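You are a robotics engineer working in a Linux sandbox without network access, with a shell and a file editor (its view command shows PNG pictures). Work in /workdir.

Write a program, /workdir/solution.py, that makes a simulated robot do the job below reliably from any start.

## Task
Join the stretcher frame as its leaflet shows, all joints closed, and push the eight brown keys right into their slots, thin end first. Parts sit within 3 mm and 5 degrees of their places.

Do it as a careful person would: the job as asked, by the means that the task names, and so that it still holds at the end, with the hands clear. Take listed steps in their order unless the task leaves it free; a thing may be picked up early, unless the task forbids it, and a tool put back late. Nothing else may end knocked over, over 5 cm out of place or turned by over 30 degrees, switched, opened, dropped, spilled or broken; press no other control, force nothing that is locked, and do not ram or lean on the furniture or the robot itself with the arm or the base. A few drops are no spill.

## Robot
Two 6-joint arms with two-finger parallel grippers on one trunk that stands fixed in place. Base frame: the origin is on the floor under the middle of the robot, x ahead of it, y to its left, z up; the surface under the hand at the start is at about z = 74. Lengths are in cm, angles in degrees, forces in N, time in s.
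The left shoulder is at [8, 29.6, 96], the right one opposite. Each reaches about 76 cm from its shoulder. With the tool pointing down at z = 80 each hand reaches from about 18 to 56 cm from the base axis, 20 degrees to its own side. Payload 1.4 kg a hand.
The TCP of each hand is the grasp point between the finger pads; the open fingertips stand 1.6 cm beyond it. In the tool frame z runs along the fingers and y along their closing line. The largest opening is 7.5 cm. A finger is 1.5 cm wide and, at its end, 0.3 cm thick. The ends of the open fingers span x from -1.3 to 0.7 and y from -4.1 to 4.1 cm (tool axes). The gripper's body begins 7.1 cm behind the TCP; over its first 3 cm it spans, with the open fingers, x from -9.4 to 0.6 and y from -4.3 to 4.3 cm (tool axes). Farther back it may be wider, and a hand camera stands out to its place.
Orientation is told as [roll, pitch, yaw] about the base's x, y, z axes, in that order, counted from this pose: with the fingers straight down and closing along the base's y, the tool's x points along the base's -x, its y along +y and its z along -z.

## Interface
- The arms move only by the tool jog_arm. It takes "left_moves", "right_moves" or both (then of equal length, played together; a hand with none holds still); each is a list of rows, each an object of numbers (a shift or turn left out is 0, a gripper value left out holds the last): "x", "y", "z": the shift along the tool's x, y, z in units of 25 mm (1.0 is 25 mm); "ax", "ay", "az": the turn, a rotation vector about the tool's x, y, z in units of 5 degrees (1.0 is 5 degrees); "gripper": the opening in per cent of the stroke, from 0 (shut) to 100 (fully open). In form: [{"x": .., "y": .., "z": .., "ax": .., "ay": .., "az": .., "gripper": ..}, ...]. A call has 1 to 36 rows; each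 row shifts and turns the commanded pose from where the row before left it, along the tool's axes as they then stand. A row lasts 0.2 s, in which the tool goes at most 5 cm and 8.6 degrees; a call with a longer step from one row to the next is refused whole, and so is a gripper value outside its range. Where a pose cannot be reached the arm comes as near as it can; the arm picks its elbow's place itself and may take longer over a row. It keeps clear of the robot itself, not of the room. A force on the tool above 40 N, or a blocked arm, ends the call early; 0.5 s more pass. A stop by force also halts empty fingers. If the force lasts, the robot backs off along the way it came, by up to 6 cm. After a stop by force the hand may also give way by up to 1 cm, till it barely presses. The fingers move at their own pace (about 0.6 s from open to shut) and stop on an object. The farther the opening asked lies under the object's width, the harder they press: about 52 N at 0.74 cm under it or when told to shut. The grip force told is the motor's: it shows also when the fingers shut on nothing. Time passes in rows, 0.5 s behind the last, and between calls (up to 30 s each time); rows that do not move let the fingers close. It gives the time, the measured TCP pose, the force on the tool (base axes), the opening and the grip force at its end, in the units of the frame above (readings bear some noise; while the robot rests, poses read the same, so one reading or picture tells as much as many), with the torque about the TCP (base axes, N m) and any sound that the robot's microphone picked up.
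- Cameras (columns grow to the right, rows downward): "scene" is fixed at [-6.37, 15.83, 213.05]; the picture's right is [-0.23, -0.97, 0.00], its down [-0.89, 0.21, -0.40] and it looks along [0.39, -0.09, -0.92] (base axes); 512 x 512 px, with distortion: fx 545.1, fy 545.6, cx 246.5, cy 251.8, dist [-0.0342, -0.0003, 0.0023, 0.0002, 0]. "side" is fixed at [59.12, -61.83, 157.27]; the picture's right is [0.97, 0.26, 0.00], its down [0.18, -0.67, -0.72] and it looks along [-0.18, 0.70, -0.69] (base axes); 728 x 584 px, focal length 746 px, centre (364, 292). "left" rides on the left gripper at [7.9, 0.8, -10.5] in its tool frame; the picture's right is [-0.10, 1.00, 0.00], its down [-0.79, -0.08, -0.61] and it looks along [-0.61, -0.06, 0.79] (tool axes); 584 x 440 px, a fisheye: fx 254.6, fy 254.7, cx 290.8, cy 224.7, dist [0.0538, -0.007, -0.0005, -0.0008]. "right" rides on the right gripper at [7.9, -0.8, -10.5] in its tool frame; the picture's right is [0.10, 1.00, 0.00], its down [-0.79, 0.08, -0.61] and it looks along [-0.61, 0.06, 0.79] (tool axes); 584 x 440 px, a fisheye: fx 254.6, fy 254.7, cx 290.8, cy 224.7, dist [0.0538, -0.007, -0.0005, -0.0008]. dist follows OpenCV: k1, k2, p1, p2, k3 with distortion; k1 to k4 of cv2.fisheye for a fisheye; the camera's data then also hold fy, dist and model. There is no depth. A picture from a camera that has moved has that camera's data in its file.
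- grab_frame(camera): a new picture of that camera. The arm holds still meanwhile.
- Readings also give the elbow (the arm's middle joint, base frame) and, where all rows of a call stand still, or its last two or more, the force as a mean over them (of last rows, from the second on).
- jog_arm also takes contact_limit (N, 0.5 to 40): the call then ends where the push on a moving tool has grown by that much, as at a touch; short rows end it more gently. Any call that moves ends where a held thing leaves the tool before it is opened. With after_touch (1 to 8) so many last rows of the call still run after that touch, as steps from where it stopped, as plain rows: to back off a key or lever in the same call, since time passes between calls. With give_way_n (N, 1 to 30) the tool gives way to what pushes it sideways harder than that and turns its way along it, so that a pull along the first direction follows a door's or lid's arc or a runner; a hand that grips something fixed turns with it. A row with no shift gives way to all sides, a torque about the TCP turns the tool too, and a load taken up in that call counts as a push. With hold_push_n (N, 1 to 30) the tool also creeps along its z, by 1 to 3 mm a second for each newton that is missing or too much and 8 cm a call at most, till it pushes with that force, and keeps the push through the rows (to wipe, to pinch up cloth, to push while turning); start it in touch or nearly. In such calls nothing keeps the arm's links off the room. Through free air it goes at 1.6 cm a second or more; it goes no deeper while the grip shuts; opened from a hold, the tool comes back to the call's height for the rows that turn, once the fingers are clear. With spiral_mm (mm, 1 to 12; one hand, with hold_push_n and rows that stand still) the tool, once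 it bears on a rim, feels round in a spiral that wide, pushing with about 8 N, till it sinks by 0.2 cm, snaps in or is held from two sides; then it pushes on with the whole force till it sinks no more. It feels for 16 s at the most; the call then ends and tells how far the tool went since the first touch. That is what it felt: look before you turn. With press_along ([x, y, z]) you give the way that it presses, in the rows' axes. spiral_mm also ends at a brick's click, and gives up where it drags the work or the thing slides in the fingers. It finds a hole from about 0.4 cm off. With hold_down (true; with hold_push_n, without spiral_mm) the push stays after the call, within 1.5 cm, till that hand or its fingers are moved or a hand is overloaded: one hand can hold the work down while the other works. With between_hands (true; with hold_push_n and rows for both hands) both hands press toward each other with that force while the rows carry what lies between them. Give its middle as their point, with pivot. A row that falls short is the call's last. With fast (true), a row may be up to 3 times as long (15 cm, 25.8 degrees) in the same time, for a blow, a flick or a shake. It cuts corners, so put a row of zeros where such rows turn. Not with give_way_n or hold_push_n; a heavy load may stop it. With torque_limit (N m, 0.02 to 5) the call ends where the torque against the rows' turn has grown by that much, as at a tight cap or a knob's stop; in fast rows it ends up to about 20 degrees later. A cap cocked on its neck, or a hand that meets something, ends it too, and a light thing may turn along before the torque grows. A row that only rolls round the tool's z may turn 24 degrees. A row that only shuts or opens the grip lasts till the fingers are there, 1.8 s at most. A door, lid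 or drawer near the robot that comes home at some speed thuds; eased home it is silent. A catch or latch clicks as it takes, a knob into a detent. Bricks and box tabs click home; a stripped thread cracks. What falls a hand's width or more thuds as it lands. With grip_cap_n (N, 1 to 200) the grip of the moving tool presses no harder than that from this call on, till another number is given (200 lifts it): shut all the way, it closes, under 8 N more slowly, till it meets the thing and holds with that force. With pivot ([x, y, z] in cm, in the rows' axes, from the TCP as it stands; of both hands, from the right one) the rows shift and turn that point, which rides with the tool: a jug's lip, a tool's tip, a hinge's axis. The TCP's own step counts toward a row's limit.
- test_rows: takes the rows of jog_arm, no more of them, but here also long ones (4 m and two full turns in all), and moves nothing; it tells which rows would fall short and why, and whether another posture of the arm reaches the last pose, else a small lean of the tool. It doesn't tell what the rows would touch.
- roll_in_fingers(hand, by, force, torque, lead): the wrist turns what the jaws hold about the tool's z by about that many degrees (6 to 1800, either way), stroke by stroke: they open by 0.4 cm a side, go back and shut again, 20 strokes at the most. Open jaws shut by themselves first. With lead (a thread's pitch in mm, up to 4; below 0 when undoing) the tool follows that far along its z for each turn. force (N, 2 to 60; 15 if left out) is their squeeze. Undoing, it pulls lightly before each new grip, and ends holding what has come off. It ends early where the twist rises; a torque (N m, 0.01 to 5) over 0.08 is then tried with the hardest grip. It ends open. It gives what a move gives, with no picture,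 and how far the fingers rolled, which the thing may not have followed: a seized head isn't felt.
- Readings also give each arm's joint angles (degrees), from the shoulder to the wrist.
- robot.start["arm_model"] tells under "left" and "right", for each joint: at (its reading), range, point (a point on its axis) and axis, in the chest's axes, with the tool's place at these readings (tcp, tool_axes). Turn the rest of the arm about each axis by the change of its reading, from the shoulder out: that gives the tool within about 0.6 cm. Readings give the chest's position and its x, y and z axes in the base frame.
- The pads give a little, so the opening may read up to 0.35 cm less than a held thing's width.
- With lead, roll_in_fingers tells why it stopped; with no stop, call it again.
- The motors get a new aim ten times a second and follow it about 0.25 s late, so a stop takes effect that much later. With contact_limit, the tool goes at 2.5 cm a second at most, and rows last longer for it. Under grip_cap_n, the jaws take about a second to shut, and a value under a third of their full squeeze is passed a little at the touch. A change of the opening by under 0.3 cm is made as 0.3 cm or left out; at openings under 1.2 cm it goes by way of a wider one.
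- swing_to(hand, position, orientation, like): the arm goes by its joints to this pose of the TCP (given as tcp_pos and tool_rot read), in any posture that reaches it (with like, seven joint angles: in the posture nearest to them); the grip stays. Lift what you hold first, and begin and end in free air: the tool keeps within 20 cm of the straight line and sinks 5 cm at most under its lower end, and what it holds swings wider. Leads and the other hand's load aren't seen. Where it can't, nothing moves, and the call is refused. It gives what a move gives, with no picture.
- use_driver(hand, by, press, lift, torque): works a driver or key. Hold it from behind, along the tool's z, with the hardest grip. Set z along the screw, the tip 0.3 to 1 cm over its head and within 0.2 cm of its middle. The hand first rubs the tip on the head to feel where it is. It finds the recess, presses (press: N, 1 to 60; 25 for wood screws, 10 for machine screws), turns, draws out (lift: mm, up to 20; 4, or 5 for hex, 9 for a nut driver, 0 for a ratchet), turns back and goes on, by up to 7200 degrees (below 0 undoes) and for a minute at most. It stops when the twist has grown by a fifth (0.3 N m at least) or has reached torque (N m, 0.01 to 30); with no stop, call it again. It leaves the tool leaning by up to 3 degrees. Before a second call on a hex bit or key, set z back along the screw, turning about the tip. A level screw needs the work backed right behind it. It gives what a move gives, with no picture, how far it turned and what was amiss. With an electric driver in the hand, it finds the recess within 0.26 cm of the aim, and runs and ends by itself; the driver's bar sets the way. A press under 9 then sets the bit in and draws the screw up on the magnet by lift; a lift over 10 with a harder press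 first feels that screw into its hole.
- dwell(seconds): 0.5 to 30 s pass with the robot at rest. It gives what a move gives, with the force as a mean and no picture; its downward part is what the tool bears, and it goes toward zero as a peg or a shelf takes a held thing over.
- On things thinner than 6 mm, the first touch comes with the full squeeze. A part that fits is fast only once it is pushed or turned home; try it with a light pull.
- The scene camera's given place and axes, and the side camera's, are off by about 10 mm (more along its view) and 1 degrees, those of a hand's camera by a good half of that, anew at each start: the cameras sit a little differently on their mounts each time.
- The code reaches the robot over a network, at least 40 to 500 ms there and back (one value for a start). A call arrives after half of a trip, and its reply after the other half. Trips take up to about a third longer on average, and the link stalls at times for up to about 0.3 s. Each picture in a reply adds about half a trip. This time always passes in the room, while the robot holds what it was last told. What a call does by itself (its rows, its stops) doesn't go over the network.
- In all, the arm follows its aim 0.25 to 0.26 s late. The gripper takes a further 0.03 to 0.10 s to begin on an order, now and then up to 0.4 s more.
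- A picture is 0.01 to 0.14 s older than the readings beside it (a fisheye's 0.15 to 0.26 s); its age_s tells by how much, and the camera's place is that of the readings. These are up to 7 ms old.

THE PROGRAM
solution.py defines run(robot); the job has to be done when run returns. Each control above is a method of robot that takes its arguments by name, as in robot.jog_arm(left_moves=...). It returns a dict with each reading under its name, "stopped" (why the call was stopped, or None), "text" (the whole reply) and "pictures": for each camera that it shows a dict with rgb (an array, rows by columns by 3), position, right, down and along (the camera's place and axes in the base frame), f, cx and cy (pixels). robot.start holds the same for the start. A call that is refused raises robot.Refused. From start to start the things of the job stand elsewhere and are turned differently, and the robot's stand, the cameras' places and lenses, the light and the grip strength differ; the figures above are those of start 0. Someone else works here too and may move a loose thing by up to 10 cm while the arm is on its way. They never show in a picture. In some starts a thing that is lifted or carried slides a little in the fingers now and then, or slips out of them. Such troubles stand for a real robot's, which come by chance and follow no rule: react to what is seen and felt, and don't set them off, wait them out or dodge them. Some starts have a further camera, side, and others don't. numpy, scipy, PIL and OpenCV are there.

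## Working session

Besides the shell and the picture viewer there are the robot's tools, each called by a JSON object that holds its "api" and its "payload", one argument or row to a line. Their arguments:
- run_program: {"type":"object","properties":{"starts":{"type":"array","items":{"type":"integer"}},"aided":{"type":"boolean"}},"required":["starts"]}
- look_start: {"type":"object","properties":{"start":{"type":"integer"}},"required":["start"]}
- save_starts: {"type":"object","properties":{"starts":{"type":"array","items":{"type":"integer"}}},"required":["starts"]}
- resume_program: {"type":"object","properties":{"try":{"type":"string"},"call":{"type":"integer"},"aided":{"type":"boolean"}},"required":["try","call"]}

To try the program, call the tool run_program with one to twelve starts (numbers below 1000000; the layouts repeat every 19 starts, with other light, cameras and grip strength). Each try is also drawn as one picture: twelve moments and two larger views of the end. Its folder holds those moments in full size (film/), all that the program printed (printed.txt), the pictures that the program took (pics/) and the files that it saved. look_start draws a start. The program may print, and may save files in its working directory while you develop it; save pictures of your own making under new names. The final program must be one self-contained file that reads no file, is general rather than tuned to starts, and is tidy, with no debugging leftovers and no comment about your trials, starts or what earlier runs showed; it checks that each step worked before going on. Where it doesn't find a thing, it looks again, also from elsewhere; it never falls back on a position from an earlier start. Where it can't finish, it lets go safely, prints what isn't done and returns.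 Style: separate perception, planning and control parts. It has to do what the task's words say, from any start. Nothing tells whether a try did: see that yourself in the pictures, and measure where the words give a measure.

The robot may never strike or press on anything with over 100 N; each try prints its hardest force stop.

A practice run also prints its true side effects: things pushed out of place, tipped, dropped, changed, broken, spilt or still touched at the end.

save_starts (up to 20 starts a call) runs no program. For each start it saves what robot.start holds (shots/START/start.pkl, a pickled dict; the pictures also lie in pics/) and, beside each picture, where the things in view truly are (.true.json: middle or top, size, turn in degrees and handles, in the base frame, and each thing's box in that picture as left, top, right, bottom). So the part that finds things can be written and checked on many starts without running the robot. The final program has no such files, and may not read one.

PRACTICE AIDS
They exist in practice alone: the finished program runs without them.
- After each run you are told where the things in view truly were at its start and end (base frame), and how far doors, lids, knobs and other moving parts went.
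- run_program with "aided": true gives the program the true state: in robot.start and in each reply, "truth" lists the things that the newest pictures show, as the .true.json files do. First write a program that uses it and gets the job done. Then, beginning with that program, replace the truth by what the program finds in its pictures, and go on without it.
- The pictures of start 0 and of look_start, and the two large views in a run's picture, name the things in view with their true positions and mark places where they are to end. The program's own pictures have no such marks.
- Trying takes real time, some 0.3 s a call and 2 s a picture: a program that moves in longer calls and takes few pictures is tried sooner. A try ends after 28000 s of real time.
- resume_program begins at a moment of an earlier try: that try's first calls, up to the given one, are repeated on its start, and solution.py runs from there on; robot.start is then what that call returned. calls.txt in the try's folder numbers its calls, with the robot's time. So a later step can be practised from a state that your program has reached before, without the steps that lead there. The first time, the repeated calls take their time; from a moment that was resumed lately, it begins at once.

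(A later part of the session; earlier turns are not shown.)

```bash
cd /workdir && cat src/30_edges.py src/35_search.py
```

```text
# ======================================================================================
# Perception: fitting shapes to the edges in a picture
# ======================================================================================

# How bright and how red each material looks, on a rough scale.
LOOK_BRIGHT = np.array([0.0, 0.5, -0.4, -0.7, -1.6, -1.6, 0.0])
LOOK_RED = np.array([-1.0, 0.4, 0.3, 1.0, 0.5, 0.0, 0.0])
GAMMA = 1.4        # brings pixel values near to the scale on which the lens blurs


class Body:
    """A shape at a pose."""

    def __init__(self, shape, where, rides=False, traced=True):
        self.shape, self.pose = shape, where
        self.rides = rides          # the pose is told in the camera's frame
        self.traced = traced        # False: it only hides other things
        self.shown = self.matched = 0

    @property
    def share(self):
        """How much of its outline was found in the last picture."""
        return self.matched / max(self.shown, 1)


class View:
    """One picture with its lens and the pose that the camera is believed to have."""

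    def __init__(self, picture):
        self.rgb = np.asarray(picture["rgb"], np.float32)
        self.focal = np.array([picture["f"], picture.get("fy", picture["f"])], float)
        self.centre = np.array([picture["cx"], picture["cy"]], float)
        self.dist = np.array(picture.get("dist", np.zeros(5)), float)
        self.fisheye = picture.get("model") == "fisheye"
        axes = np.stack([picture["right"], picture["down"], picture["along"]], 1)
        self.pose = pose(picture["position"], Rotation.from_matrix(axes).as_matrix())
        self.seen = []
        lit = cv2.blur(self.rgb.max(2), (5, 5)) > 9
        self.usable = cv2.erode(cv2.morphologyEx(lit.astype(np.uint8), cv2.MORPH_CLOSE, np.ones((15, 15))),
                                np.ones((13, 13)), borderValue=0) > 0

    def pixels(self, local):
        """Picture points of points in the camera's frame."""
        x, y, z = np.moveaxis(local, -1, 0)
        k = self.dist
        if self.fisheye:
            r = np.hypot(x, y) + 1e-9
            t = np.minimum(np.arctan2(r, z), 1.7)
            t2 = t * t
            scale = t * (1 + t2 * (k[0] + t2 * (k[1] + t2 * (k[2] + t2 * k[3])))) / r
            u, v = x * scale, y * scale
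        else:
            z = np.maximum(z, 1e-3)
            x, y = np.clip(x / z, -1.2, 1.2), np.clip(y / z, -1.2, 1.2)
            r2 = x * x + y * y
            scale = 1 + r2 * (k[0] + r2 * (k[1] + r2 * k[4]))
            u = x * scale + 2 * k[2] * x * y + k[3] * (r2 + 2 * x * x)
            v = y * scale + 2 * k[3] * x * y + k[2] * (r2 + 2 * y * y)
        return np.stack([u, v], -1) * self.focal + self.centre

    def project(self, points):
        return self.pixels(apply(inverse(self.pose), points))

    def inside(self, pixels):
        rows, columns = self.usable.shape
        u = np.clip(np.rint(pixels[..., 0]).astype(int), 0, columns - 1)
        v = np.clip(np.rint(pixels[..., 1]).astype(int), 0, rows - 1)
        return self.usable[v, u]

    def local(self, body):
        return body.pose if body.rides else inverse(self.pose) @ body.pose


def sample(image, pixels):
    """Values of an image at an array of picture points."""
    grid = pixels.reshape(pixels.shape[0], -1, 2).astype(np.float32)
    values = cv2.remap(image, grid, None, cv2.INTER_LINEAR, borderMode=cv2.BORDER_REPLICATE)
    return values.reshape(pixels.shape[:-1] + image.shape[2:])


def cast(view, bodies, rays):
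    """For unit rays in the camera's frame: the distance, body and look of what each one meets."""
    distance = np.full(len(rays), np.inf)
    owner = np.full(len(rays), -1)
    look = np.full(len(rays), BENCH)
    up = view.pose[2, :3]
    for index, body in enumerate(bodies):
        shape, place = body.shape, view.local(body)
        corners = apply(place, shape.corners.reshape(-1, 3))
        middle = corners.mean(0)
        radius = np.linalg.norm(corners - middle, axis=1).max()
        near = np.flatnonzero(np.linalg.norm(np.cross(rays, middle), axis=1) < radius)
        if not len(near):
            continue
        normal = shape.normal @ place[:3, :3].T
        slope = np.einsum("bfk,nk->nbf", normal, rays[near])
        reach = (shape.offset + normal @ place[:3, 3]) / np.where(np.abs(slope) < 1e-9, 1e-9, slope)
        entries = np.where(slope < 0, reach, -np.inf)
        enter, leave = entries.max(2), np.where(slope < 0, np.inf, reach).min(2)
        enter = np.where((enter < leave) & (enter > 0), enter, np.inf)
        block = enter.argmin(1)
        rows = np.arange(len(near))
        first = enter[rows, block]
        material = shape.material[block]
        upright = normal[block, entries[rows, block].argmax(1)] @ up < 0.5
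        material = np.where((material == WOOD) & upright, WOOD_SIDE, material)
        closer = first < distance[near]
        hit = near[closer]
        distance[hit], owner[hit], look[hit] = first[closer], index, material[closer]
    return distance, owner, look


class Outline:
    """The points on edges of the bodies that should show in a view, with the looks on both sides."""

    def __init__(self, view, bodies, pitch=4.0):
        found = []
        for index, body in enumerate(bodies):
            if not body.traced:
                continue
            shape, place = body.shape, view.local(body)
            points = apply(place, shape.points)
            tangents = shape.tangents @ place[:3, :3].T
            facing = (np.einsum("nsk,nk->ns", shape.sides @ place[:3, :3].T, points) < 0).any(1)
            pixels = view.pixels(points)
            along = view.pixels(points + shape.spacing * tangents) - pixels
            every = 2 ** np.clip(np.rint(np.log2(pitch / (np.linalg.norm(along, axis=1) + 1e-6))), 0, 6)
            keep = np.flatnonzero(facing & view.inside(pixels) & ((shape.rank + every // 2) % every == 0))
            found.append((np.full(len(keep), index), keep, points[keep], tangents[keep], along[keep]))
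        body, number, points, tangents, along = (np.concatenate(column) for column in zip(*found))
        depth = np.linalg.norm(points, axis=1)
        across = unit(np.cross(points, tangents)) * (depth / view.focal[0])[:, None]
        normals = unit(along[:, ::-1] * (1, -1))
        normals *= np.sign(((view.pixels(points + across) - view.pixels(points)) * normals).sum(1))[:, None]
        offsets = np.array([-0.3, 0.3, -2.0, 2.0])[:, None, None]
        distance, owner, look = (a.reshape(4, -1) for a in
                                 cast(view, bodies, unit(points + offsets * across).reshape(-1, 3)))
        own = ((owner[:2] == body) & (np.abs(distance[:2] - depth) < 0.02 * depth)).any(0)
        covered = (distance[:2] < 0.98 * depth).any(0) | ((distance[2:] < 0.98 * depth) & (owner[2:] != body)).any(0)
        bright = LOOK_BRIGHT[look[1]] - LOOK_BRIGHT[look[0]]
        red = LOOK_RED[look[1]] - LOOK_RED[look[0]]
        on_bench = (look[:2] == BENCH).any(0) & ~(look[:2] == FINGER).any(0)
        keep = own & ~covered & (look[0] != look[1]) & ~(look == UNKNOWN).any(0)
        self.body, self.number, self.normals = body[keep], number[keep], normals[keep]
        self.looks = look[:2, keep]
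        self.clean = (look[:2] == look[2:]).all(0)[keep]
        self.signature = unit(np.stack([np.where(on_bench, 0.25, 1.0) * bright, red], 1))[keep]

    def points(self, view, bodies):
        """The outline in the camera's frame, at the present poses."""
        out = np.zeros((len(self.body), 3))
        for index in np.unique(self.body):
            mine = self.body == index
            out[mine] = apply(view.local(bodies[index]), bodies[index].shape.points[self.number[mine]])
        return out


def trace(view, outline, pixels, reach):
    """Looks along each normal for the expected step in colour; gives its offset and whether it is there."""
    offsets = np.arange(-reach - 3.0, reach + 3.01, 0.5)
    along = outline.normals[:, ::-1] * (1, -1)
    grid = (pixels[:, None, None] + offsets[None, :, None, None] * outline.normals[:, None, None]
            + np.array([-1.5, -0.5, 0.5, 1.5])[None, None, :, None] * along[:, None, None])
    colour = sample(view.rgb, grid).mean(2)
    logs = np.log(colour + 10)
    bright, red = logs[..., :2].mean(2), 3.5 * (logs[..., 0] - logs[..., 1])
    signal = outline.signature[:, :1] * bright + outline.signature[:, 1:] * red
    step = (signal[:, 6:] + signal[:, 5:-1] - signal[:, 1:-5] - signal[:, :-6])[:, 3:-3] / 2
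    middle = offsets[6:-6]
    peak = np.ones_like(step, bool)
    peak[:, 1:] &= step[:, 1:] >= step[:, :-1]
    peak[:, :-1] &= step[:, :-1] >= step[:, 1:]
    merit = np.sqrt(np.maximum(step, 0)) * peak * (1 - 0.5 * (middle / reach) ** 2)
    best = merit.argmax(1)
    rows = np.arange(len(best))
    found = (step[rows, best] > 0.13) & (best > 0) & (best < len(middle) - 1)
    window = colour[rows[:, None], best[:, None] + 6 + np.arange(-4, 5)] ** GAMMA
    mix = np.stack([window[..., :2].mean(2), 3.0 * (window[..., 0] - window[..., 1])], 2)
    rise = np.einsum("nsk,nk->ns", np.diff(mix, axis=1), mix[:, -1] - mix[:, 0])
    rise = np.maximum(rise - 0.3 * rise.max(1, keepdims=True), 0)
    fine = rise @ (0.5 * np.arange(-3.5, 4)) / (rise.sum(1) + 1e-9)
    return middle[best] + fine, found


def fit(view, bodies, free=(), covariance=None, reaches=(8, 5, 3, 2), start=None):
    """Moves the free things (the view or bodies) until the outlines lie on the picture's edges.

    covariance tells how far they may stray from start, their poses as first believed. Each body is
    told how many of its outline points should show and how many matched. Gives the new covariance
    and the outline.
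    """
    start = start or [thing.pose.copy() for thing in free]
    prior = np.linalg.inv(covariance) if free else np.zeros((0, 0))
    normal = prior
    for reach in reaches:
        outline = Outline(view, bodies, 4.0 if reach < 5 else 7.0)
        if len(outline.body) < 4:
            error, found = np.zeros(len(outline.body)), np.zeros(len(outline.body), bool)
            break
        points = outline.points(view, bodies)
        pixels = view.pixels(points)
        offset, found = trace(view, outline, pixels, reach)
        target = pixels + offset[:, None] * outline.normals
        riding = np.array([body.rides for body in bodies])[outline.body]
        for scale in (0.6 * reach, 0.35 * reach, 0.2 * reach):
            error = ((target - pixels) * outline.normals).sum(1)
            if not free:
                break
            slope = np.stack([((view.pixels(points + 0.01 * e) - pixels) * outline.normals).sum(1) * 100
                              for e in np.eye(3)], 1)
            jacobian = np.zeros((len(points), len(prior)))
            for k, thing in enumerate(free):
                if thing is view:
                    mine, origin, sign, axes = ~riding, 0.0, -1, view.pose[:3, :3]
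                else:
                    mine, origin, sign = outline.body == bodies.index(thing), view.local(thing)[:3, 3], 1
                    axes = np.eye(3) if thing.rides else view.pose[:3, :3]
                jacobian[mine, 6 * k:6 * k + 3] = sign * slope[mine] @ axes.T
                jacobian[mine, 6 * k + 3:6 * k + 6] = sign * np.radians(
                    np.cross(points[mine] - origin, slope[mine]) @ axes.T)
            weight = found * np.where(outline.clean, 1.0, 0.4) / (1 + (error / max(scale, 0.5)) ** 2) ** 2
            weight /= max(0.8, 0.3 * reach) ** 2
            drift = np.concatenate([difference(thing.pose, p) for thing, p in zip(free, start)])
            normal = prior + jacobian.T @ (weight[:, None] * jacobian)
            step = np.linalg.solve(normal, jacobian.T @ (weight * error) - prior @ drift)
            for k, thing in enumerate(free):
                thing.pose = nudged(thing.pose, step[6 * k:6 * k + 6])
            points = outline.points(view, bodies)
            pixels = view.pixels(points)
        outline.target, outline.found = target, found
    good = found & (np.abs(error) < 1.0)
    for index, body in enumerate(bodies):
        if body.traced:
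            body.shown, body.matched = int((outline.body == index).sum()), int(good[outline.body == index].sum())
    outline.error, outline.good = error, good
    return np.linalg.inv(normal), outline


def ramp(values, low, high):
    return np.clip((values - low) / (high - low), 0, 1)


class Colours:
    """Maps of how much each pixel looks like bench, pale wood or a brown key, judged against the bench's hue."""

    def __init__(self, view):
        smooth = cv2.GaussianBlur(view.rgb, (0, 0), 0.8)
        logs = np.log(smooth + 5)
        red, yellow = logs[..., 0] - logs[..., 1], logs[..., 1] - logs[..., 2]
        green = (red < -0.03) & (yellow > 0) & (smooth[..., 1] > 70) & view.usable
        counts, edges = np.histogram(red[green], np.arange(-0.35, 0, 0.02))
        green &= np.abs(red - edges[counts.argmax()] - 0.01) < 0.04
        if not green.any():
            green = view.usable
        red, yellow, bright = (image - np.median(image[green]) for image in (red, yellow, logs[..., 1]))
        lit = (ramp(smooth.max(2), 25, 50) * view.usable).astype(np.float32)
        self.bench = lit * ramp(-np.abs(red + 0.02), -0.13, -0.07) * ramp(yellow, -0.12, -0.06)
        self.wood = lit * ramp(red, 0.05, 0.12) * ramp(yellow + 0.1 * ramp(bright, 0.1, 0.25), -0.06, 0.02)
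        self.key = lit * ramp(red - 0.6 * yellow, 0.17, 0.24) * ramp(-bright, 0.0, 0.2) * (red < 0.6)


def align(view, bodies, group, spread, pivot):
    """Searches widely for the motion of a group of bodies that makes their outline part wood from bench.

    The group is shifted, and turned about the pivot, within the spread. Gives the motion as a pose.
    """
    outline = Outline(view, bodies, 8.0)
    pairs = np.sort(outline.looks, axis=0)
    use = (pairs[0] == BENCH) & (pairs[1] <= BROWN) & np.array([b in group for b in bodies])[outline.body]
    if use.sum() < 12:
        return np.eye(4)
    points = apply(view.pose, outline.points(view, bodies)[use])
    inward = outline.normals[use] * np.where(outline.looks[0, use] == BENCH, 1, -1)[:, None]
    contrast = view.colours.wood - view.colours.bench
    random = np.random.default_rng(0)
    spread = np.maximum(spread, 1e-4)
    steps, width = np.zeros((1, 6)), spread.copy()
    for count, blur in ((1200, 7), (500, 6), (400, 5), (300, 4), (300, 3), (300, 2.5), (200, 2), (200, 2)):
        blur = blur if view.fisheye else max(blur / 2, 1.5)
        image = cv2.GaussianBlur(contrast, (0, 0), blur)
        drawn = steps[random.integers(len(steps), size=count)] + random.normal(size=(count, 6)) * width
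        steps = np.vstack([steps, drawn])
        turns = Rotation.from_rotvec(-steps[:, 3:], degrees=True).as_matrix()
        pixels = view.project((points - pivot) @ turns + pivot + steps[:, None, :3])
        score = (sample(image, pixels + blur * inward) - sample(image, pixels - blur * inward)).mean(1)
        steps = steps[np.argsort(0.003 * ((steps / spread) ** 2).sum(1) - score)[:12]]
        width = width * 0.6
    return pose(pivot + steps[0, :3], rot(steps[0, 3:])) @ pose(-pivot)


# ======================================================================================
# Perception: finding parts anywhere in a picture, and telling them apart
# ======================================================================================


def silhouette(view, bodies):
    """The pixels that these bodies cover."""
    mask = np.zeros(view.usable.shape, np.uint8)
    for body in bodies:
        place = view.local(body)
        for corners in body.shape.corners:
            steps = np.linspace(0, 1, 9)[:, None, None]
            points = apply(place, corners[:4] + steps * (corners[4:] - corners[:4]))
            for piece in zip(points, points[1:]):
                piece = np.vstack(piece)
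                piece = piece[piece[:, 2] > 0.5]
                if len(piece) > 2:
                    cv2.fillConvexPoly(mask, cv2.convexHull(np.rint(view.pixels(piece)).astype(np.int32)), 1)
    return mask


def overhead(view, image, xs, ys, z):
    """An image as it lies on a level grid; rows follow x and columns y."""
    points = np.stack(np.broadcast_arrays(xs[:, None], ys[None], z), -1)
    return sample(image.astype(np.float32), view.project(points))


def disc(radius):
    size = 2 * int(round(radius)) + 1
    return cv2.getStructuringElement(cv2.MORPH_ELLIPSE, (size, size))


@functools.cache
def stencil(shape, yaw, step):
    """Weights that are positive on a shape's footprint and negative on a ring around it."""
    corners = apply(flat(0, 0, 0, yaw), shape.corners)[..., 1::-1] / step
    half = int(np.abs(corners).max()) + 5
    inside = np.zeros((2 * half + 1,) * 2, np.uint8)
    for block in corners:
        cv2.fillConvexPoly(inside, cv2.convexHull(np.rint(16 * (block + half)).astype(np.int32)), 1, shift=4)
    ring, core = cv2.dilate(inside, disc(3)) - inside, cv2.erode(inside, disc(1))
    return (core / core.sum() - ring / ring.sum()).astype(np.float32)


def search(view, shape, height, others, centre, radius):
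    """Yields rough level poses of a shape at this height whose footprint has the right colour, the best first.

    Only the square of this radius about the centre is searched; others are the bodies that are accounted for.
    """
    length, width = 2 * shape.half[:2]
    step = 0.16 if shape is KEY else 0.33
    xs, ys = (np.arange(c - radius - length / 2, c + radius + length / 2, step) for c in centre[:2])
    if shape is KEY:
        image, others = view.colours.key, [body for body in others if body.shape.material[0] != WOOD]
    else:
        image = cv2.morphologyEx(view.colours.wood, cv2.MORPH_CLOSE, disc(4 if view.fisheye else 1))
    hidden = np.maximum(silhouette(view, others), ~view.usable)
    levels = height + 0.8 * shape.corners[0, :2, 2]
    column = np.min([overhead(view, np.maximum(image, hidden), xs, ys, z) for z in levels], 0)
    unknown = np.min([overhead(view, hidden, xs, ys, z) for z in levels], 0)
    evidence = column * (2 - unknown) - 1
    yaws = np.arange(0, 180, 2 if shape is LONG else 6)
    scores = np.array([cv2.filter2D(evidence, -1, stencil(shape, yaw, step)) for yaw in yaws])
    best, cells = scores.max(0), np.stack(np.broadcast_arrays(xs[:, None], ys, height), -1)
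    while best.max() > 1.1:
        i, j = np.unravel_index(best.argmax(), best.shape)
        found = flat(*cells[i, j], yaws[scores[:, i, j].argmax()])
        near = np.abs(apply(inverse(found), cells))
        best[(near[..., 0] < 0.7 * length) & (near[..., 1] < 0.9 * width)] = 0
        yield found


def snapped(view, shape, where, others):
    """A body of this shape, moved from a rough pose onto the picture's edges; merit tells how well it fits."""
    body = Body(shape, where)
    scenery = [Body(other.shape, other.pose, other.rides, traced=False) for other in others]
    _, outline = fit(view, [body] + scenery, [body], spread_of(0.6, 0.6, 0.002, 0.02, 0.02, 4.0),
                     (12, 8, 5, 3, 2) if view.fisheye else (4, 3, 2, 2))
    body.merit = float(np.mean(outline.good / (1 + (outline.error / 0.4) ** 2))) if body.shown else 0.0
    return body


def surface(view, body, points):
    """Where points on a body's surface lie in the picture, and whether each is in plain sight."""
    local = apply(view.local(body), points.reshape(-1, 3))
    distance, _, _ = cast(view, view.bodies, unit(local))
    pixels = view.pixels(local)
    seen = view.inside(pixels) & (np.abs(distance - np.linalg.norm(local, axis=1)) < 0.15)
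    return pixels.reshape(points.shape[:-1] + (2,)), seen.reshape(points.shape[:-1])


def absent(view, body):
    """Whether the place where a body's top should show has plainly not its colour."""
    half = body.shape.half
    reach = SHORT_HALF if body.shape in (SHORT, BRACE) else half[0]
    points = lattice(np.linspace(-0.9, 0.9, 16) * reach, (-0.2 * half[1], 0.2 * half[1]), [half[2]])
    pixels, seen = surface(view, body, points)
    colour = sample(view.colours.key if body.shape is KEY else view.colours.wood, pixels)
    return seen.sum() >= 8 and colour[seen].mean() < 0.6


def hole_cue(view, body):
    """Evidence that a bar's holes are in the face that its pose names (above 0) or in the opposite one.

    A face that looks blank counts for little, since a hole seen from above shows its lit floor.
    """
    evidence = 0.0
    patch = lattice((0.0, -1.9, 1.9), [0], np.linspace(-0.4, 0.4, 5)).reshape(3, 5, 3)
    for side in (1, -1):
        for centre in body.shape.holes[np.abs(body.shape.holes[:, 0]) < CORNER_AT - 1]:
            pixels, seen = surface(view, body, centre * (1, side, 1) + patch)
            if seen.all() and norm(pixels[0, -1] - pixels[0, 0]) > 3:
                bright = np.log(sample(view.rgb, pixels)[..., :2].mean(2) + 5)
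                evidence += side * np.clip(((bright[1:].min(0) - bright[0]).max() - 0.12) / 0.2, -0.1, 1)
    return evidence


def stamp_cue(view, body):
    """How much darker and bluer than elsewhere the most inked stretch of a long bar's top is."""
    across = np.linspace(-1.2, 1.2, 13)
    points = lattice(np.arange(-18, 18.1, 0.2), across, [BAR_HEIGHT / 2]).reshape(-1, len(across), 3)
    pixels, seen = surface(view, body, points)
    seen = seen.all(1) & (np.linalg.norm(pixels[:, -1] - pixels[:, 0], axis=1) > 5)
    if seen.sum() < 60:
        return 0.0
    logs = np.log(sample(view.rgb, pixels[seen]) + 5)
    contrast = logs[:, 3:-3] - logs[:, [0, 1, -2, -1]].mean(1, keepdims=True)
    contrast -= np.median(contrast, 0)
    ink = np.minimum(-contrast[..., 0], contrast[..., 2] - contrast[..., 0]).mean(1)
    return np.convolve(ink, np.ones(25) / 25, "valid").max()
```

View /workdir/pics/m.png

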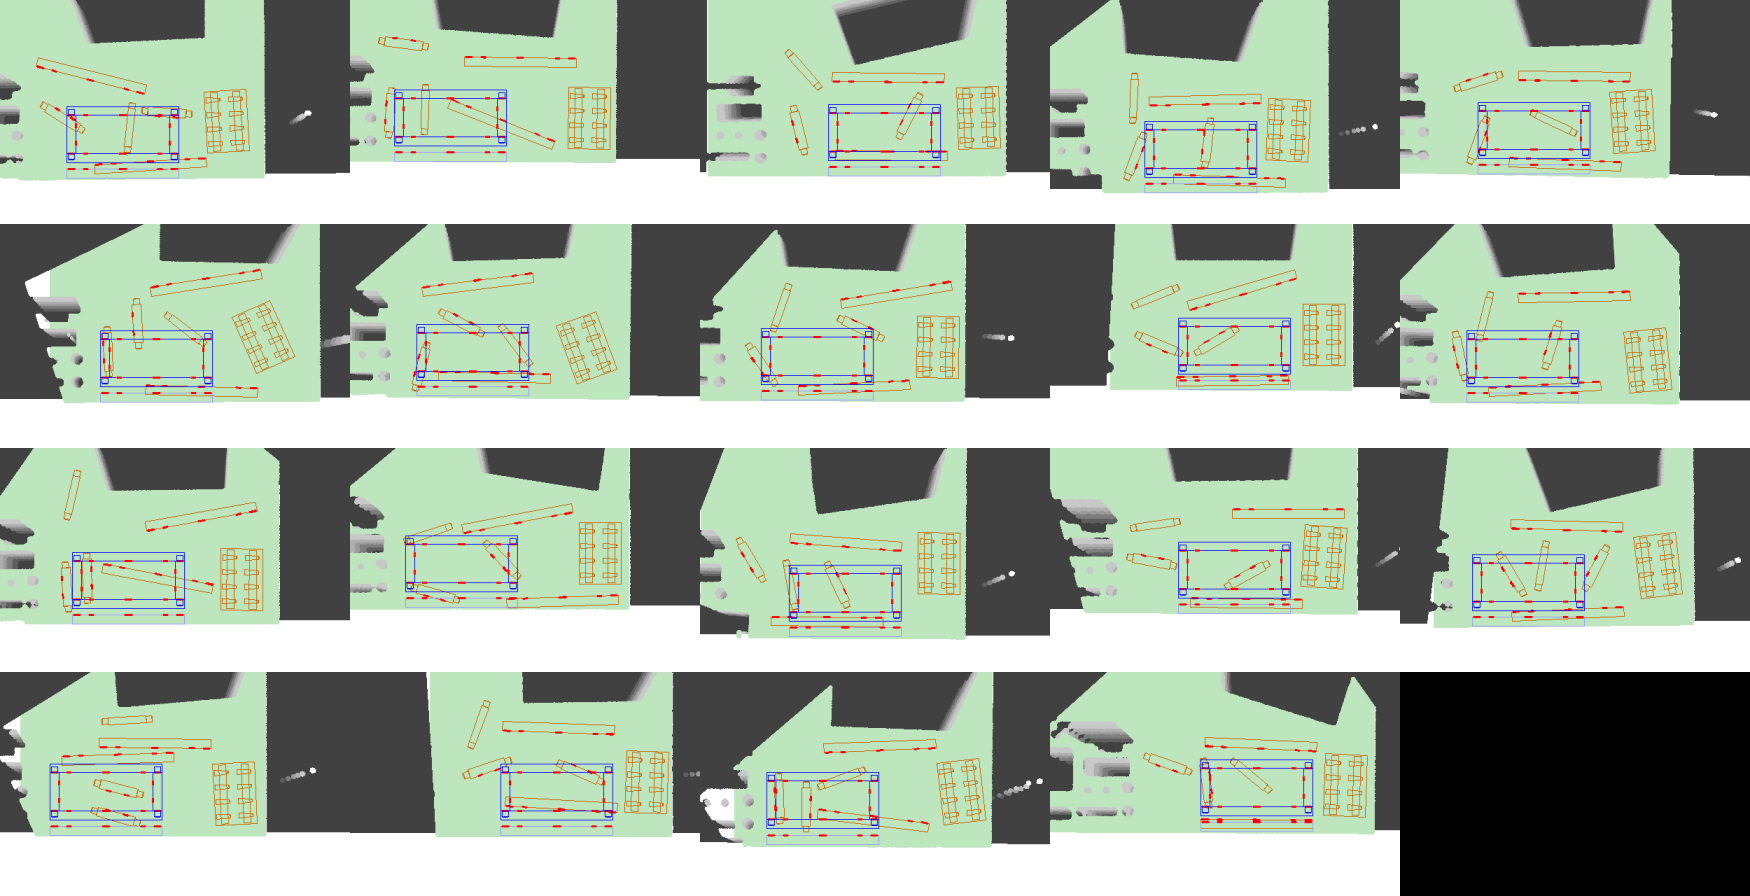

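```bash
cd /workdir && cat dev/ex7.py dev/ex12.py dev/ex13.py dev/t13.py dev/ex16.py; ls runs | tail -8; ls runs/021_start*/ | head -30
```

```text
def run(robot):
    robot=Spy(robot);W,A,long,short,F=restore(robot,'/workdir/runs/008_start14/ck/0078_out.pkl');L,R=A['left'],A['right'];look=looker(robot,W)
    def goal(gap,z=0): return long.pose@flat(CORNER_AT*np.sign(-long.pose[1,0]),1.6+6.8+gap,z,90)@F
    def rel(): return pp(inverse(goal(0)@F)@short.pose@F)
    def loose():
        W.loosen([long],(.2,.1,0,0,0,1));W.loosen([short],(.2,.1,0,0,0,1))
    c=long.pose@flat(CORNER_AT*np.sign(-long.pose[1,0]),0,0);x,y=c[:2,3]
    L.grip(0);R.grip(0)
    R.move(shifted(R.tool,(0,0,3)),leaned(R,(x+20,y,82),60,15))
    L.move(leaned(L,(x-4,y+10,86),0,30),leaned(L,(x-4,y,82),-30,30));look('left')
    T=leaned(L,(x-3.2,y+.8,76.5),-30,30);L.move(T,speed=1);L.settle(T)
    T=leaned(R,(x+18.3,y+.2,76.7),60,15);R.move(T,speed=1);R.settle(T);look('right');look('left')
    for i in range(16):
        R.nudge(np.array((-.3,0,0)));say('   L',L.robot.last['left_ft_force'],L.robot.last['left_tcp_pos'])
        if i<5: loose();look('left');say('rel',rel())
        if R.force[0]>28 or R.stopped: break
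    loose();look('left');look('right');say('rel',rel())
    R.nudge(np.array((2.5,0,0)));L.nudge(np.array((-1,0,0)));R.move(shifted(R.tool,(0,0,5)));L.move(shifted(L.tool,(0,0,8)),down((30,25,90),0))
    G=F@pose((-1.5,0,0.3),TOOL_DOWN);R.grip(5)
    R.move(shifted(short.pose@G,(0,0,5)));loose();look('right');say('rel',rel());R.move(short.pose@G,speed=1.5);R.settle(short.pose@G)
    R.grip(0);W.attach([short],R.model);W.loosen([short],(.1,.15,.05,.5,.5,1),R.tool);look('right')
    d=-(goal(0)@F)[:3,0]
    for s in (-.5,-.5,-.5,.7,.7):
        R.nudge(d*s);W.loosen([long],(.3,.1,0,0,0,1));W.loosen([short],(.05,.02,.05,.2,.5,.2),R.tool);look('right');say('rel',rel(),'long',pp(long.pose))
    R.grip(5.5);W.detach([short]);W.loosen([short],(.1,.1,.05,.5,.5,1));W.rest([short]);R.move(shifted(R.tool,(0,0,5)));look('right');say('rel',rel())
    checkpoint(robot,'pressed',(W,A,long,short,F))
    key=[t for t in W.things if t.kind=='key'][0]
    def tk(): return min((t['centre'] for t in robot.truth if t['name']=='canvas key'),key=lambda c:norm(c-key.pose[:3,3]))
    G=pose((-1.4,0,1.6-0.12),rot((0,0,180))@TOOL_DOWN)
    R.grip(3.2);R.move(shifted(key.pose@G,(0,0,3)));look('right');R.move(shifted(key.pose@G,(0,0,.6)),speed=1);look('right');R.move(key.pose@G,speed=1);R.settle(key.pose@G);look('right');say('err',difference(R.tool,key.pose@G))
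    R.grip(0);W.attach([key],R.model);W.loosen([key],(.05,.1,.03,1,1,3),R.tool);look('right');say(pp(key.grip),pp(key.pose),tk())
    R.move(shifted(R.tool,(0,0,4.5)),speed=1);W.loosen([key],(.03,.02,.03,1,1,1),R.tool);look('right');say(pp(key.grip),pp(key.pose),tk())
    def kgoal(depth,z=0): return long.pose@flat(LONG_SLOT_AT*np.sign(-long.pose[1,0]),1.6+KEY_HALF-depth,z,-90)
    def krel(): return pp(inverse(kgoal(0))@key.pose),pp(key.pose),tk()
    R.move(kgoal(-1,4.5)@inverse(key.grip));look('right');R.move(kgoal(-1.2)@inverse(key.grip),speed=1);look('right');say('krel',krel())
    for i in range(2):
        T=kgoal(-.6+.3*i)@inverse(key.grip);R.move(T,speed=.5);R.settle(T);look('right');say('krel',krel(),pp(key.grip))
    checkpoint(robot,'kaim',(W,A,long,short,F,key))
    d=kgoal(0)[:3,0]
    for i in range(9):
        e=difference(kgoal(0),key.pose)[:3];e-=d*(e@d)
        R.nudge(d*.35+.7*e);W.loosen([long,short],(.2,.1,0,0,0,1));W.loosen([short],(.1,.1,0,0,0,.5));W.loosen([key],(.05,.02,.05,.5,1,.5),R.tool);look('right');say('krel',krel(),'long',pp(long.pose))
    checkpoint(robot,'kin',(W,A,long,short,F,key))
def run(robot):
    robot=Spy(robot);robot.truth=robot.start['truth'];W=World(robot.start);A={h:Arm(robot,W,h) for h in HANDS};L,R=A['left'],A['right'];look=looker(robot,W)
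    SH=dict(long=long_shape(),short=short_shape(3.2,1),brace=short_shape(2.6,0),key=key_shape(),rack=rack_shape())
    for h in HANDS: say(W.calibrate_mount(h,robot.start['pictures'][h]))
    L.move(down((18,52,97),0));R.move(down((18,-52,97),0))
    robot.grab_frame(camera='scene')
    for t in robot.truth:
        k,p=true_pose(t)
        if k: W.add(Thing(k,SH[k],p),(.1,.1,.003,.02,.02,.5))
    far=max((t for t in W.things if t.kind in('long','short','brace')),key=lambda t:t.pose[0,3])
    name={'long':'stamped stretcher bar','short':'short stretcher bar','brace':'cross brace'}[far.kind]
    if far.kind=='long': far=max((t for t in W.things if t.kind=='long'),key=lambda t:t.pose[0,3])
    def tr(): return [(t['centre'],t['yaw'],t['size']) for t in robot.truth if t['name']==name]
    h='left' if far.pose[1,3]>0 else 'right';a=A[h];b=a.model.kinematics.base
    s=np.sign((b-far.pose[:3,3])@far.pose[:3,0])*(12 if far.kind=='long' else 1)
    def spot():
        side=np.sign((far.pose[:3,3]-b)@far.pose[:3,1]);return apply(far.pose,(s,side*.8,1.7))
    p=spot();out=unit((p-b)*(1,1,0))
    for r,z,rel,ln in((30,14,0,0),(20,10,60,15),(14,8,-60,30),(8,6,0,40)): a.move(leaned(a,p-out*r+UP*z,rel,ln));look(h)
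    a.grip(0)
    rel=90 if h=='left' else -90
    def tool(p):
        T=leaned(a,p,rel,50);return shifted(T,-apply(pose((0,0,0),T[:3,:3]),(0.1,0,1.6))+UP*.2)
    a.move(tool(spot()+UP*3));look(h);a.move(tool(spot()+UP*.8),speed=1);a.settle(tool(spot()+UP*.8),.1,1);look(h);say(pp(far.pose),tr(),a.model.joints)
    checkpoint(robot,'rake',(W,A,far,h,s))
    for i in range(5):
        a.nudge(-UP*.3,speed=.3)
    pull=-far.pose[:3,1]*np.sign(out@far.pose[:3,1])
    robot.grab_frame(camera=h);say(tr())
    for i in range(4):
        a.nudge(pull*1.5,speed=.6);robot.grab_frame(camera=h);say(tr())
    a.nudge(UP*3);robot.grab_frame(camera=h);say(tr())
def skewed(part,b,s,a,o,width,rel):
    side=np.sign((part.pose[:3,3]-b)@part.pose[:3,1])
    ar=np.radians(a);t=np.array([np.sin(ar),-np.cos(ar)]);c=np.array([np.cos(ar),np.sin(ar)])
    E=np.array([width/2,1.7]);tip=E@t+o;P=np.array([-width/2,(-width/2*t[0]-tip)/-t[1]])
    q=(E@c+P@c)/2*c+(tip-1.6)*t
    G=pose((s,side*q[0],q[1]),rot((side*a,0,0))@rot((0,0,rel))@TOOL_DOWN)
    return G,(E-P)@c
def run(robot):
    robot=Spy(robot);robot.truth=robot.start['truth'];W=World(robot.start);A={h:Arm(robot,W,h) for h in HANDS};L,R=A['left'],A['right'];look=looker(robot,W)
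    SH=dict(long=long_shape(),short=short_shape(3.2,1),brace=short_shape(2.6,0),key=key_shape(),rack=rack_shape())
    for h in HANDS: say(W.calibrate_mount(h,robot.start['pictures'][h]))
    L.move(down((18,52,97),0));R.move(down((18,-52,97),0))
    robot.grab_frame(camera='scene')
    for t in robot.truth:
        k,p=true_pose(t)
        if k: W.add(Thing(k,SH[k],p),(.1,.1,.003,.02,.02,.5))
    far=max((t for t in W.things if t.kind in('long','short')),key=lambda t:t.pose[0,3])
    name={'long':'stamped stretcher bar','short':'short stretcher bar','brace':'cross brace'}[far.kind]
    def tr(): return [(t['centre'],t['yaw'],t['size']) for t in robot.truth if t['name']==name][:1]
    h='left';a=A[h];b=a.model.kinematics.base
    p=far.pose[:3,3];out=unit((p-b)*(1,1,0))
    for r,z,rel,ln in((25,16,0,0),(20,12,60,15),(14,10,-60,30),(8,8,0,40)): a.move(leaned(a,p-out*r+UP*z,rel,ln));look(h)
    for ang,o in (((20,.8),(30,.7),(36,.4)) if far.kind=='long' else ((37,.35),(37,.35))):
        s=0 if far.kind=='long' else 4*np.sign((b-far.pose[:3,3])@far.pose[:3,0])
        c=[skewed(far,b,s,ang,o,3.2,rel) for rel in (0,180)]
        G,w=max(c,key=lambda g:a.model.kinematics.margin(a.model.reading_for(far.pose@g[0])[1])+ (0))
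        say('ANG',ang,w,a.model.reading_for(far.pose@G)[1])
        a.grip(w+.7);a.move(far.pose@G@pose((0,0,-4))@pose()+np.outer((0,0,2,0),(0,0,0,1)));look(h);T=far.pose@G@pose((0,0,-2.5));a.move(T,speed=1);a.settle(T,.1,1);look(h)
        a.move(far.pose@G,speed=.7);a.settle(far.pose@G,.1,1,2);say('err',difference(a.tool,far.pose@G))
        a.grip(0,15);W.attach([far],a.model);W.loosen([far],(.1,.2,.1,6,1,1),far.pose);look(h,False);say(pp(far.pose),tr())
        a.nudge(UP*2);W.loosen([far],(.1,.1,.1,4,2,1),far.pose);look(h,False);say(pp(far.pose),tr())
        a.grip(0);W.loosen([far],(.1,.1,.1,4,2,1),far.pose);look(h,False);say(pp(far.pose),tr())
        a.nudge(-out*(1 if far.kind=='long' else 3));robot.dwell(seconds=5);W.loosen([far],(.1,.1,.1,4,2,1),far.pose);look(h,False);say(pp(far.pose),tr())
        T=flat(*far.pose[:2,3],BAR_Z+.1,yaw_of(far.pose))@inverse(far.grip);a.move(T,speed=.7);a.grip(w+.7);W.detach([far]);W.loosen([far],(.2,.3,.3,5,2,1),far.pose);W.rest([far])
        a.move(a.tool@pose((0,0,-4)));look(h);say(pp(far.pose),tr())
import sys;sys.path.insert(0,'/workdir/dev')
import os;os.environ['UPTO']='45'
from lib import *
class Replay:
    def __init__(s,n): s.start,s.rec=pickle.load(open(f'/workdir/recs/{n}.pkl','rb'))
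    def grab_frame(s,camera): return s.cur
KIND={LONG:'long',SHORT:'short',BRACE:'brace',KEY:'key',RACK:'rack'}
def survey(n,verbose=True):
    R=Replay(n);E=Eyes(R);W=E.world
    T={}
    for r in [R.start]+[x[2] for x in R.rec]:
        for t in r['truth']: T[(t['name'],tuple(t['centre']))]=t
    T=[(t['name'],)+true_pose(t) for t in T.values() if true_pose(t)[0]]
    out=f'{n}:'
    for i,(h,last,r) in enumerate(R.rec+R.rec[:1]):
        W.read(last);R.cur=r;t0=time.time()
        if h=='scene': E.survey()
        else: v=E.look(h)
        if i==0: out+=f' scene found {len(W.things)} {time.time()-t0:.1f}s stamp {[round(b.stamp,3) for b in W.longs]} narrow {[round(b.narrow,2) for b in W.pieces]}'
        elif h!='scene': out+=f' {h[0]}{len(v.seen)}'
    out+=f' | {len(W.things)} stamp {[round(b.stamp,3) for b in W.longs]} facing {[round(b.facing,1) for b in W.longs+W.pieces]}'
    errs=[]
    for t in W.things:
        nm,k,p=min((x for x in T if x[1]==KIND[t.shape]),key=lambda x:norm(x[2][:2,3]-t.pose[:2,3]))
        d=difference(t.pose,p)
        if k in('brace','rack'): d[5]=wrap(d[5],180)
        if k in('long','short') and t.facing<1.5: d[5]=wrap(d[5],180)
        errs.append(d[[0,1,5]])
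        if k=='long' and ('stamp' in nm)!=(t is max(W.longs,key=lambda b:b.stamp)): out+=' WRONGSTAMP'
    errs=np.array(errs)
    out+=f' err {np.median(errs,0)} dev {np.abs(errs-np.median(errs,0)).max(0)}'
    print(out.replace('np.float64','').replace('np.float32',''),flush=True)
    return E
if __name__=='__main__':
    for n in sys.argv[1:]:
        E=survey(int(n));E.robot=None
        class P(pickle.Pickler):
            def persistent_id(s,o):
                for k in('LONG','SHORT','BRACE','KEY','RACK'):
                    if o is globals()[k]: return k
                if isinstance(o,type) and globals().get(o.__name__) is o and o.__module__==World.__module__: return o.__name__
        P(open(f'/workdir/recs/eyes{n}.pkl','wb')).dump(E)
def run(robot):
    robot=Spy(robot);W=World(robot.start);A={h:Arm(robot,W,h) for h in HANDS};L,R=A['left'],A['right']
    rec=[]
    def snap(h):
        r=robot.grab_frame(camera=h);rec.append((h,robot.last,r))
    def go(a,T):
        a.move(T);say('lead',difference(a.command,a.model.reading))
    go(L,down((18,52,97),0));go(R,down((18,-52,97),0));snap('scene')
    go(L,down((36,28,94),0))
    for p,rel,ln in(((42,24,89),0,0),((48,10,87),40,20),((50,32,87),-60,20),((38,18,85),80,0)):
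        go(L,leaned(L,np.array(p),rel,ln));snap('left')
    go(L,down((36,28,96),0));go(L,down((18,52,97),0))
    go(R,down((36,-28,94),0))
    for p,rel,ln in(((42,-18,89),0,0),((46,-14,85),-50,10)):
        go(R,leaned(R,np.array(p),rel,ln));snap('right')
    pickle.dump((robot.start,rec),open('rec.pkl','wb'))
021_start30
021_start31
021_start32
021_start33
021_start34
021_start35
021_start36
021_start37
runs/021_start29/:
calls.txt
film
film.png
log.txt
pics
printed.txt
rec.pkl
solution.py

runs/021_start30/:
calls.txt
film
film.png
log.txt
pics
printed.txt
rec.pkl
solution.py

runs/021_start31/:
calls.txt
film
film.png
log.txt
pics
printed.txt
rec.pkl
solution.py
```

View /workdir/start0/pics/000_side.png

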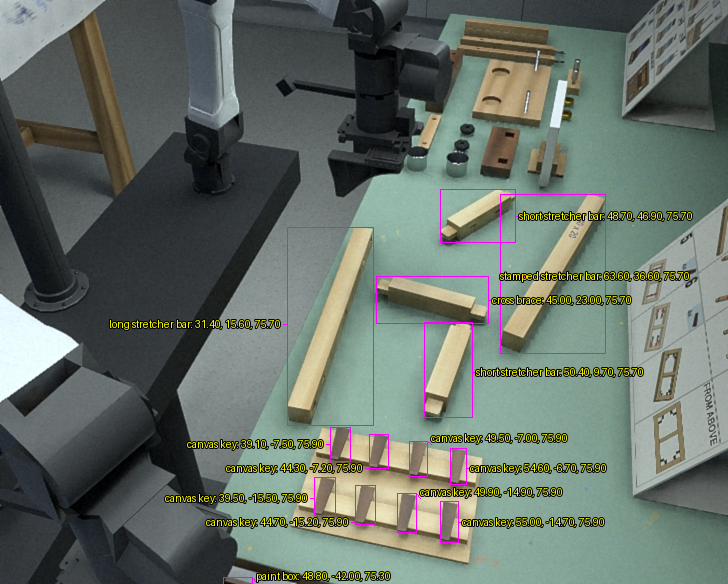

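```bash
cd /workdir && grep -h -o "\['.*'\]$" runs/*/log.txt | grep -v "^\[('" | sed 's/[0-9.]\+/N/g' | sort | uniq -c | sort -rn | head -20; head -20 runs/021_start30/calls.txt; grep -h "left the tool" runs/*/log.txt | head -3
```

```text
     16 ['stops so far: N, the hardest at N N']
      4 ['left hand out of reach, approached as far as the arm can: row N (row N: the arm is stretched; short by N cm and N degrees)', 'stops so far: N, the hardest at N N', 'stopped in row N (left hand): the force on the tool passed its limit at N N (the readings are from after the stop); the commanded pose is now the measured one']
      3 ['stopped in row N (left hand): the held thing left the tool; the commanded pose is now the measured one']
      3 ['left hand out of reach, approached as far as the arm can: row N (row N: the arm would meet the other arm; short by N cm and N degrees)']
      2 ['stops so far: N, the hardest at N N', 'stopped in row N (left hand): the force on the tool passed its limit at N N (the readings are from after the stop); the commanded pose is now the measured one']
      2 ['right hand out of reach, approached as far as the arm can: row N (row N: the arm would meet the other arm; short by N cm and N degrees)']
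      1 ['right hand out of reach, approached as far as the arm can: row N (row N: joint N at its end (N is at the shoulder); short by N cm and N degrees)']
      1 ['left hand out of reach, approached as far as the arm can: row N (row N: the arm is stretched; short by N cm and N degrees)', 'stops so far: N, the hardest at N N']
      1 ['left hand out of reach, approached as far as the arm can: row N (row N: joint N at its end (N is at the shoulder); short by N cm and N degrees)']
1 2.0 s jog_arm
2 3.8 s jog_arm
3 3.9 s grab_frame
4 7.4 s jog_arm
5 9.2 s jog_arm
6 9.3 s grab_frame
7 11.7 s jog_arm
8 11.8 s grab_frame
9 15.3 s jog_arm
10 15.4 s grab_frame
11 20.1 s jog_arm
12 20.1 s grab_frame
13 23.2 s jog_arm
14 26.6 s jog_arm
15 30.0 s jog_arm
16 32.3 s jog_arm
17 32.4 s grab_frame
18 35.1 s jog_arm
19 35.2 s grab_frame
   #47 l n=4 t=74.0 p=[59.48, 9.34, 79.7] r=[33.3, -0.4, -88.9] F=[-0.9, 0.7, -0.4] w=2.4 g=0.1  ['stopped in row 4 (left hand): the held thing left the tool; the commanded pose is now the measured one']
   #72 l n=4 t=103.0 p=[62.36, 9.48, 79.66] r=[38.9, -0.4, -90.6] F=[-0.4, -0.8, -0.7] w=2.94 g=0.0  ['stopped in row 4 (left hand): the held thing left the tool; the commanded pose is now the measured one']
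   #60 l n=9 t=100.9 p=[49.82, 18.73, 82.72] r=[28.2, 0.0, -92.6] F=[0.3, 0.5, -1.5] w=0.0 g=38.5  ['stopped in row 9 (left hand): the held thing left the tool; the commanded pose is now the measured one']
```

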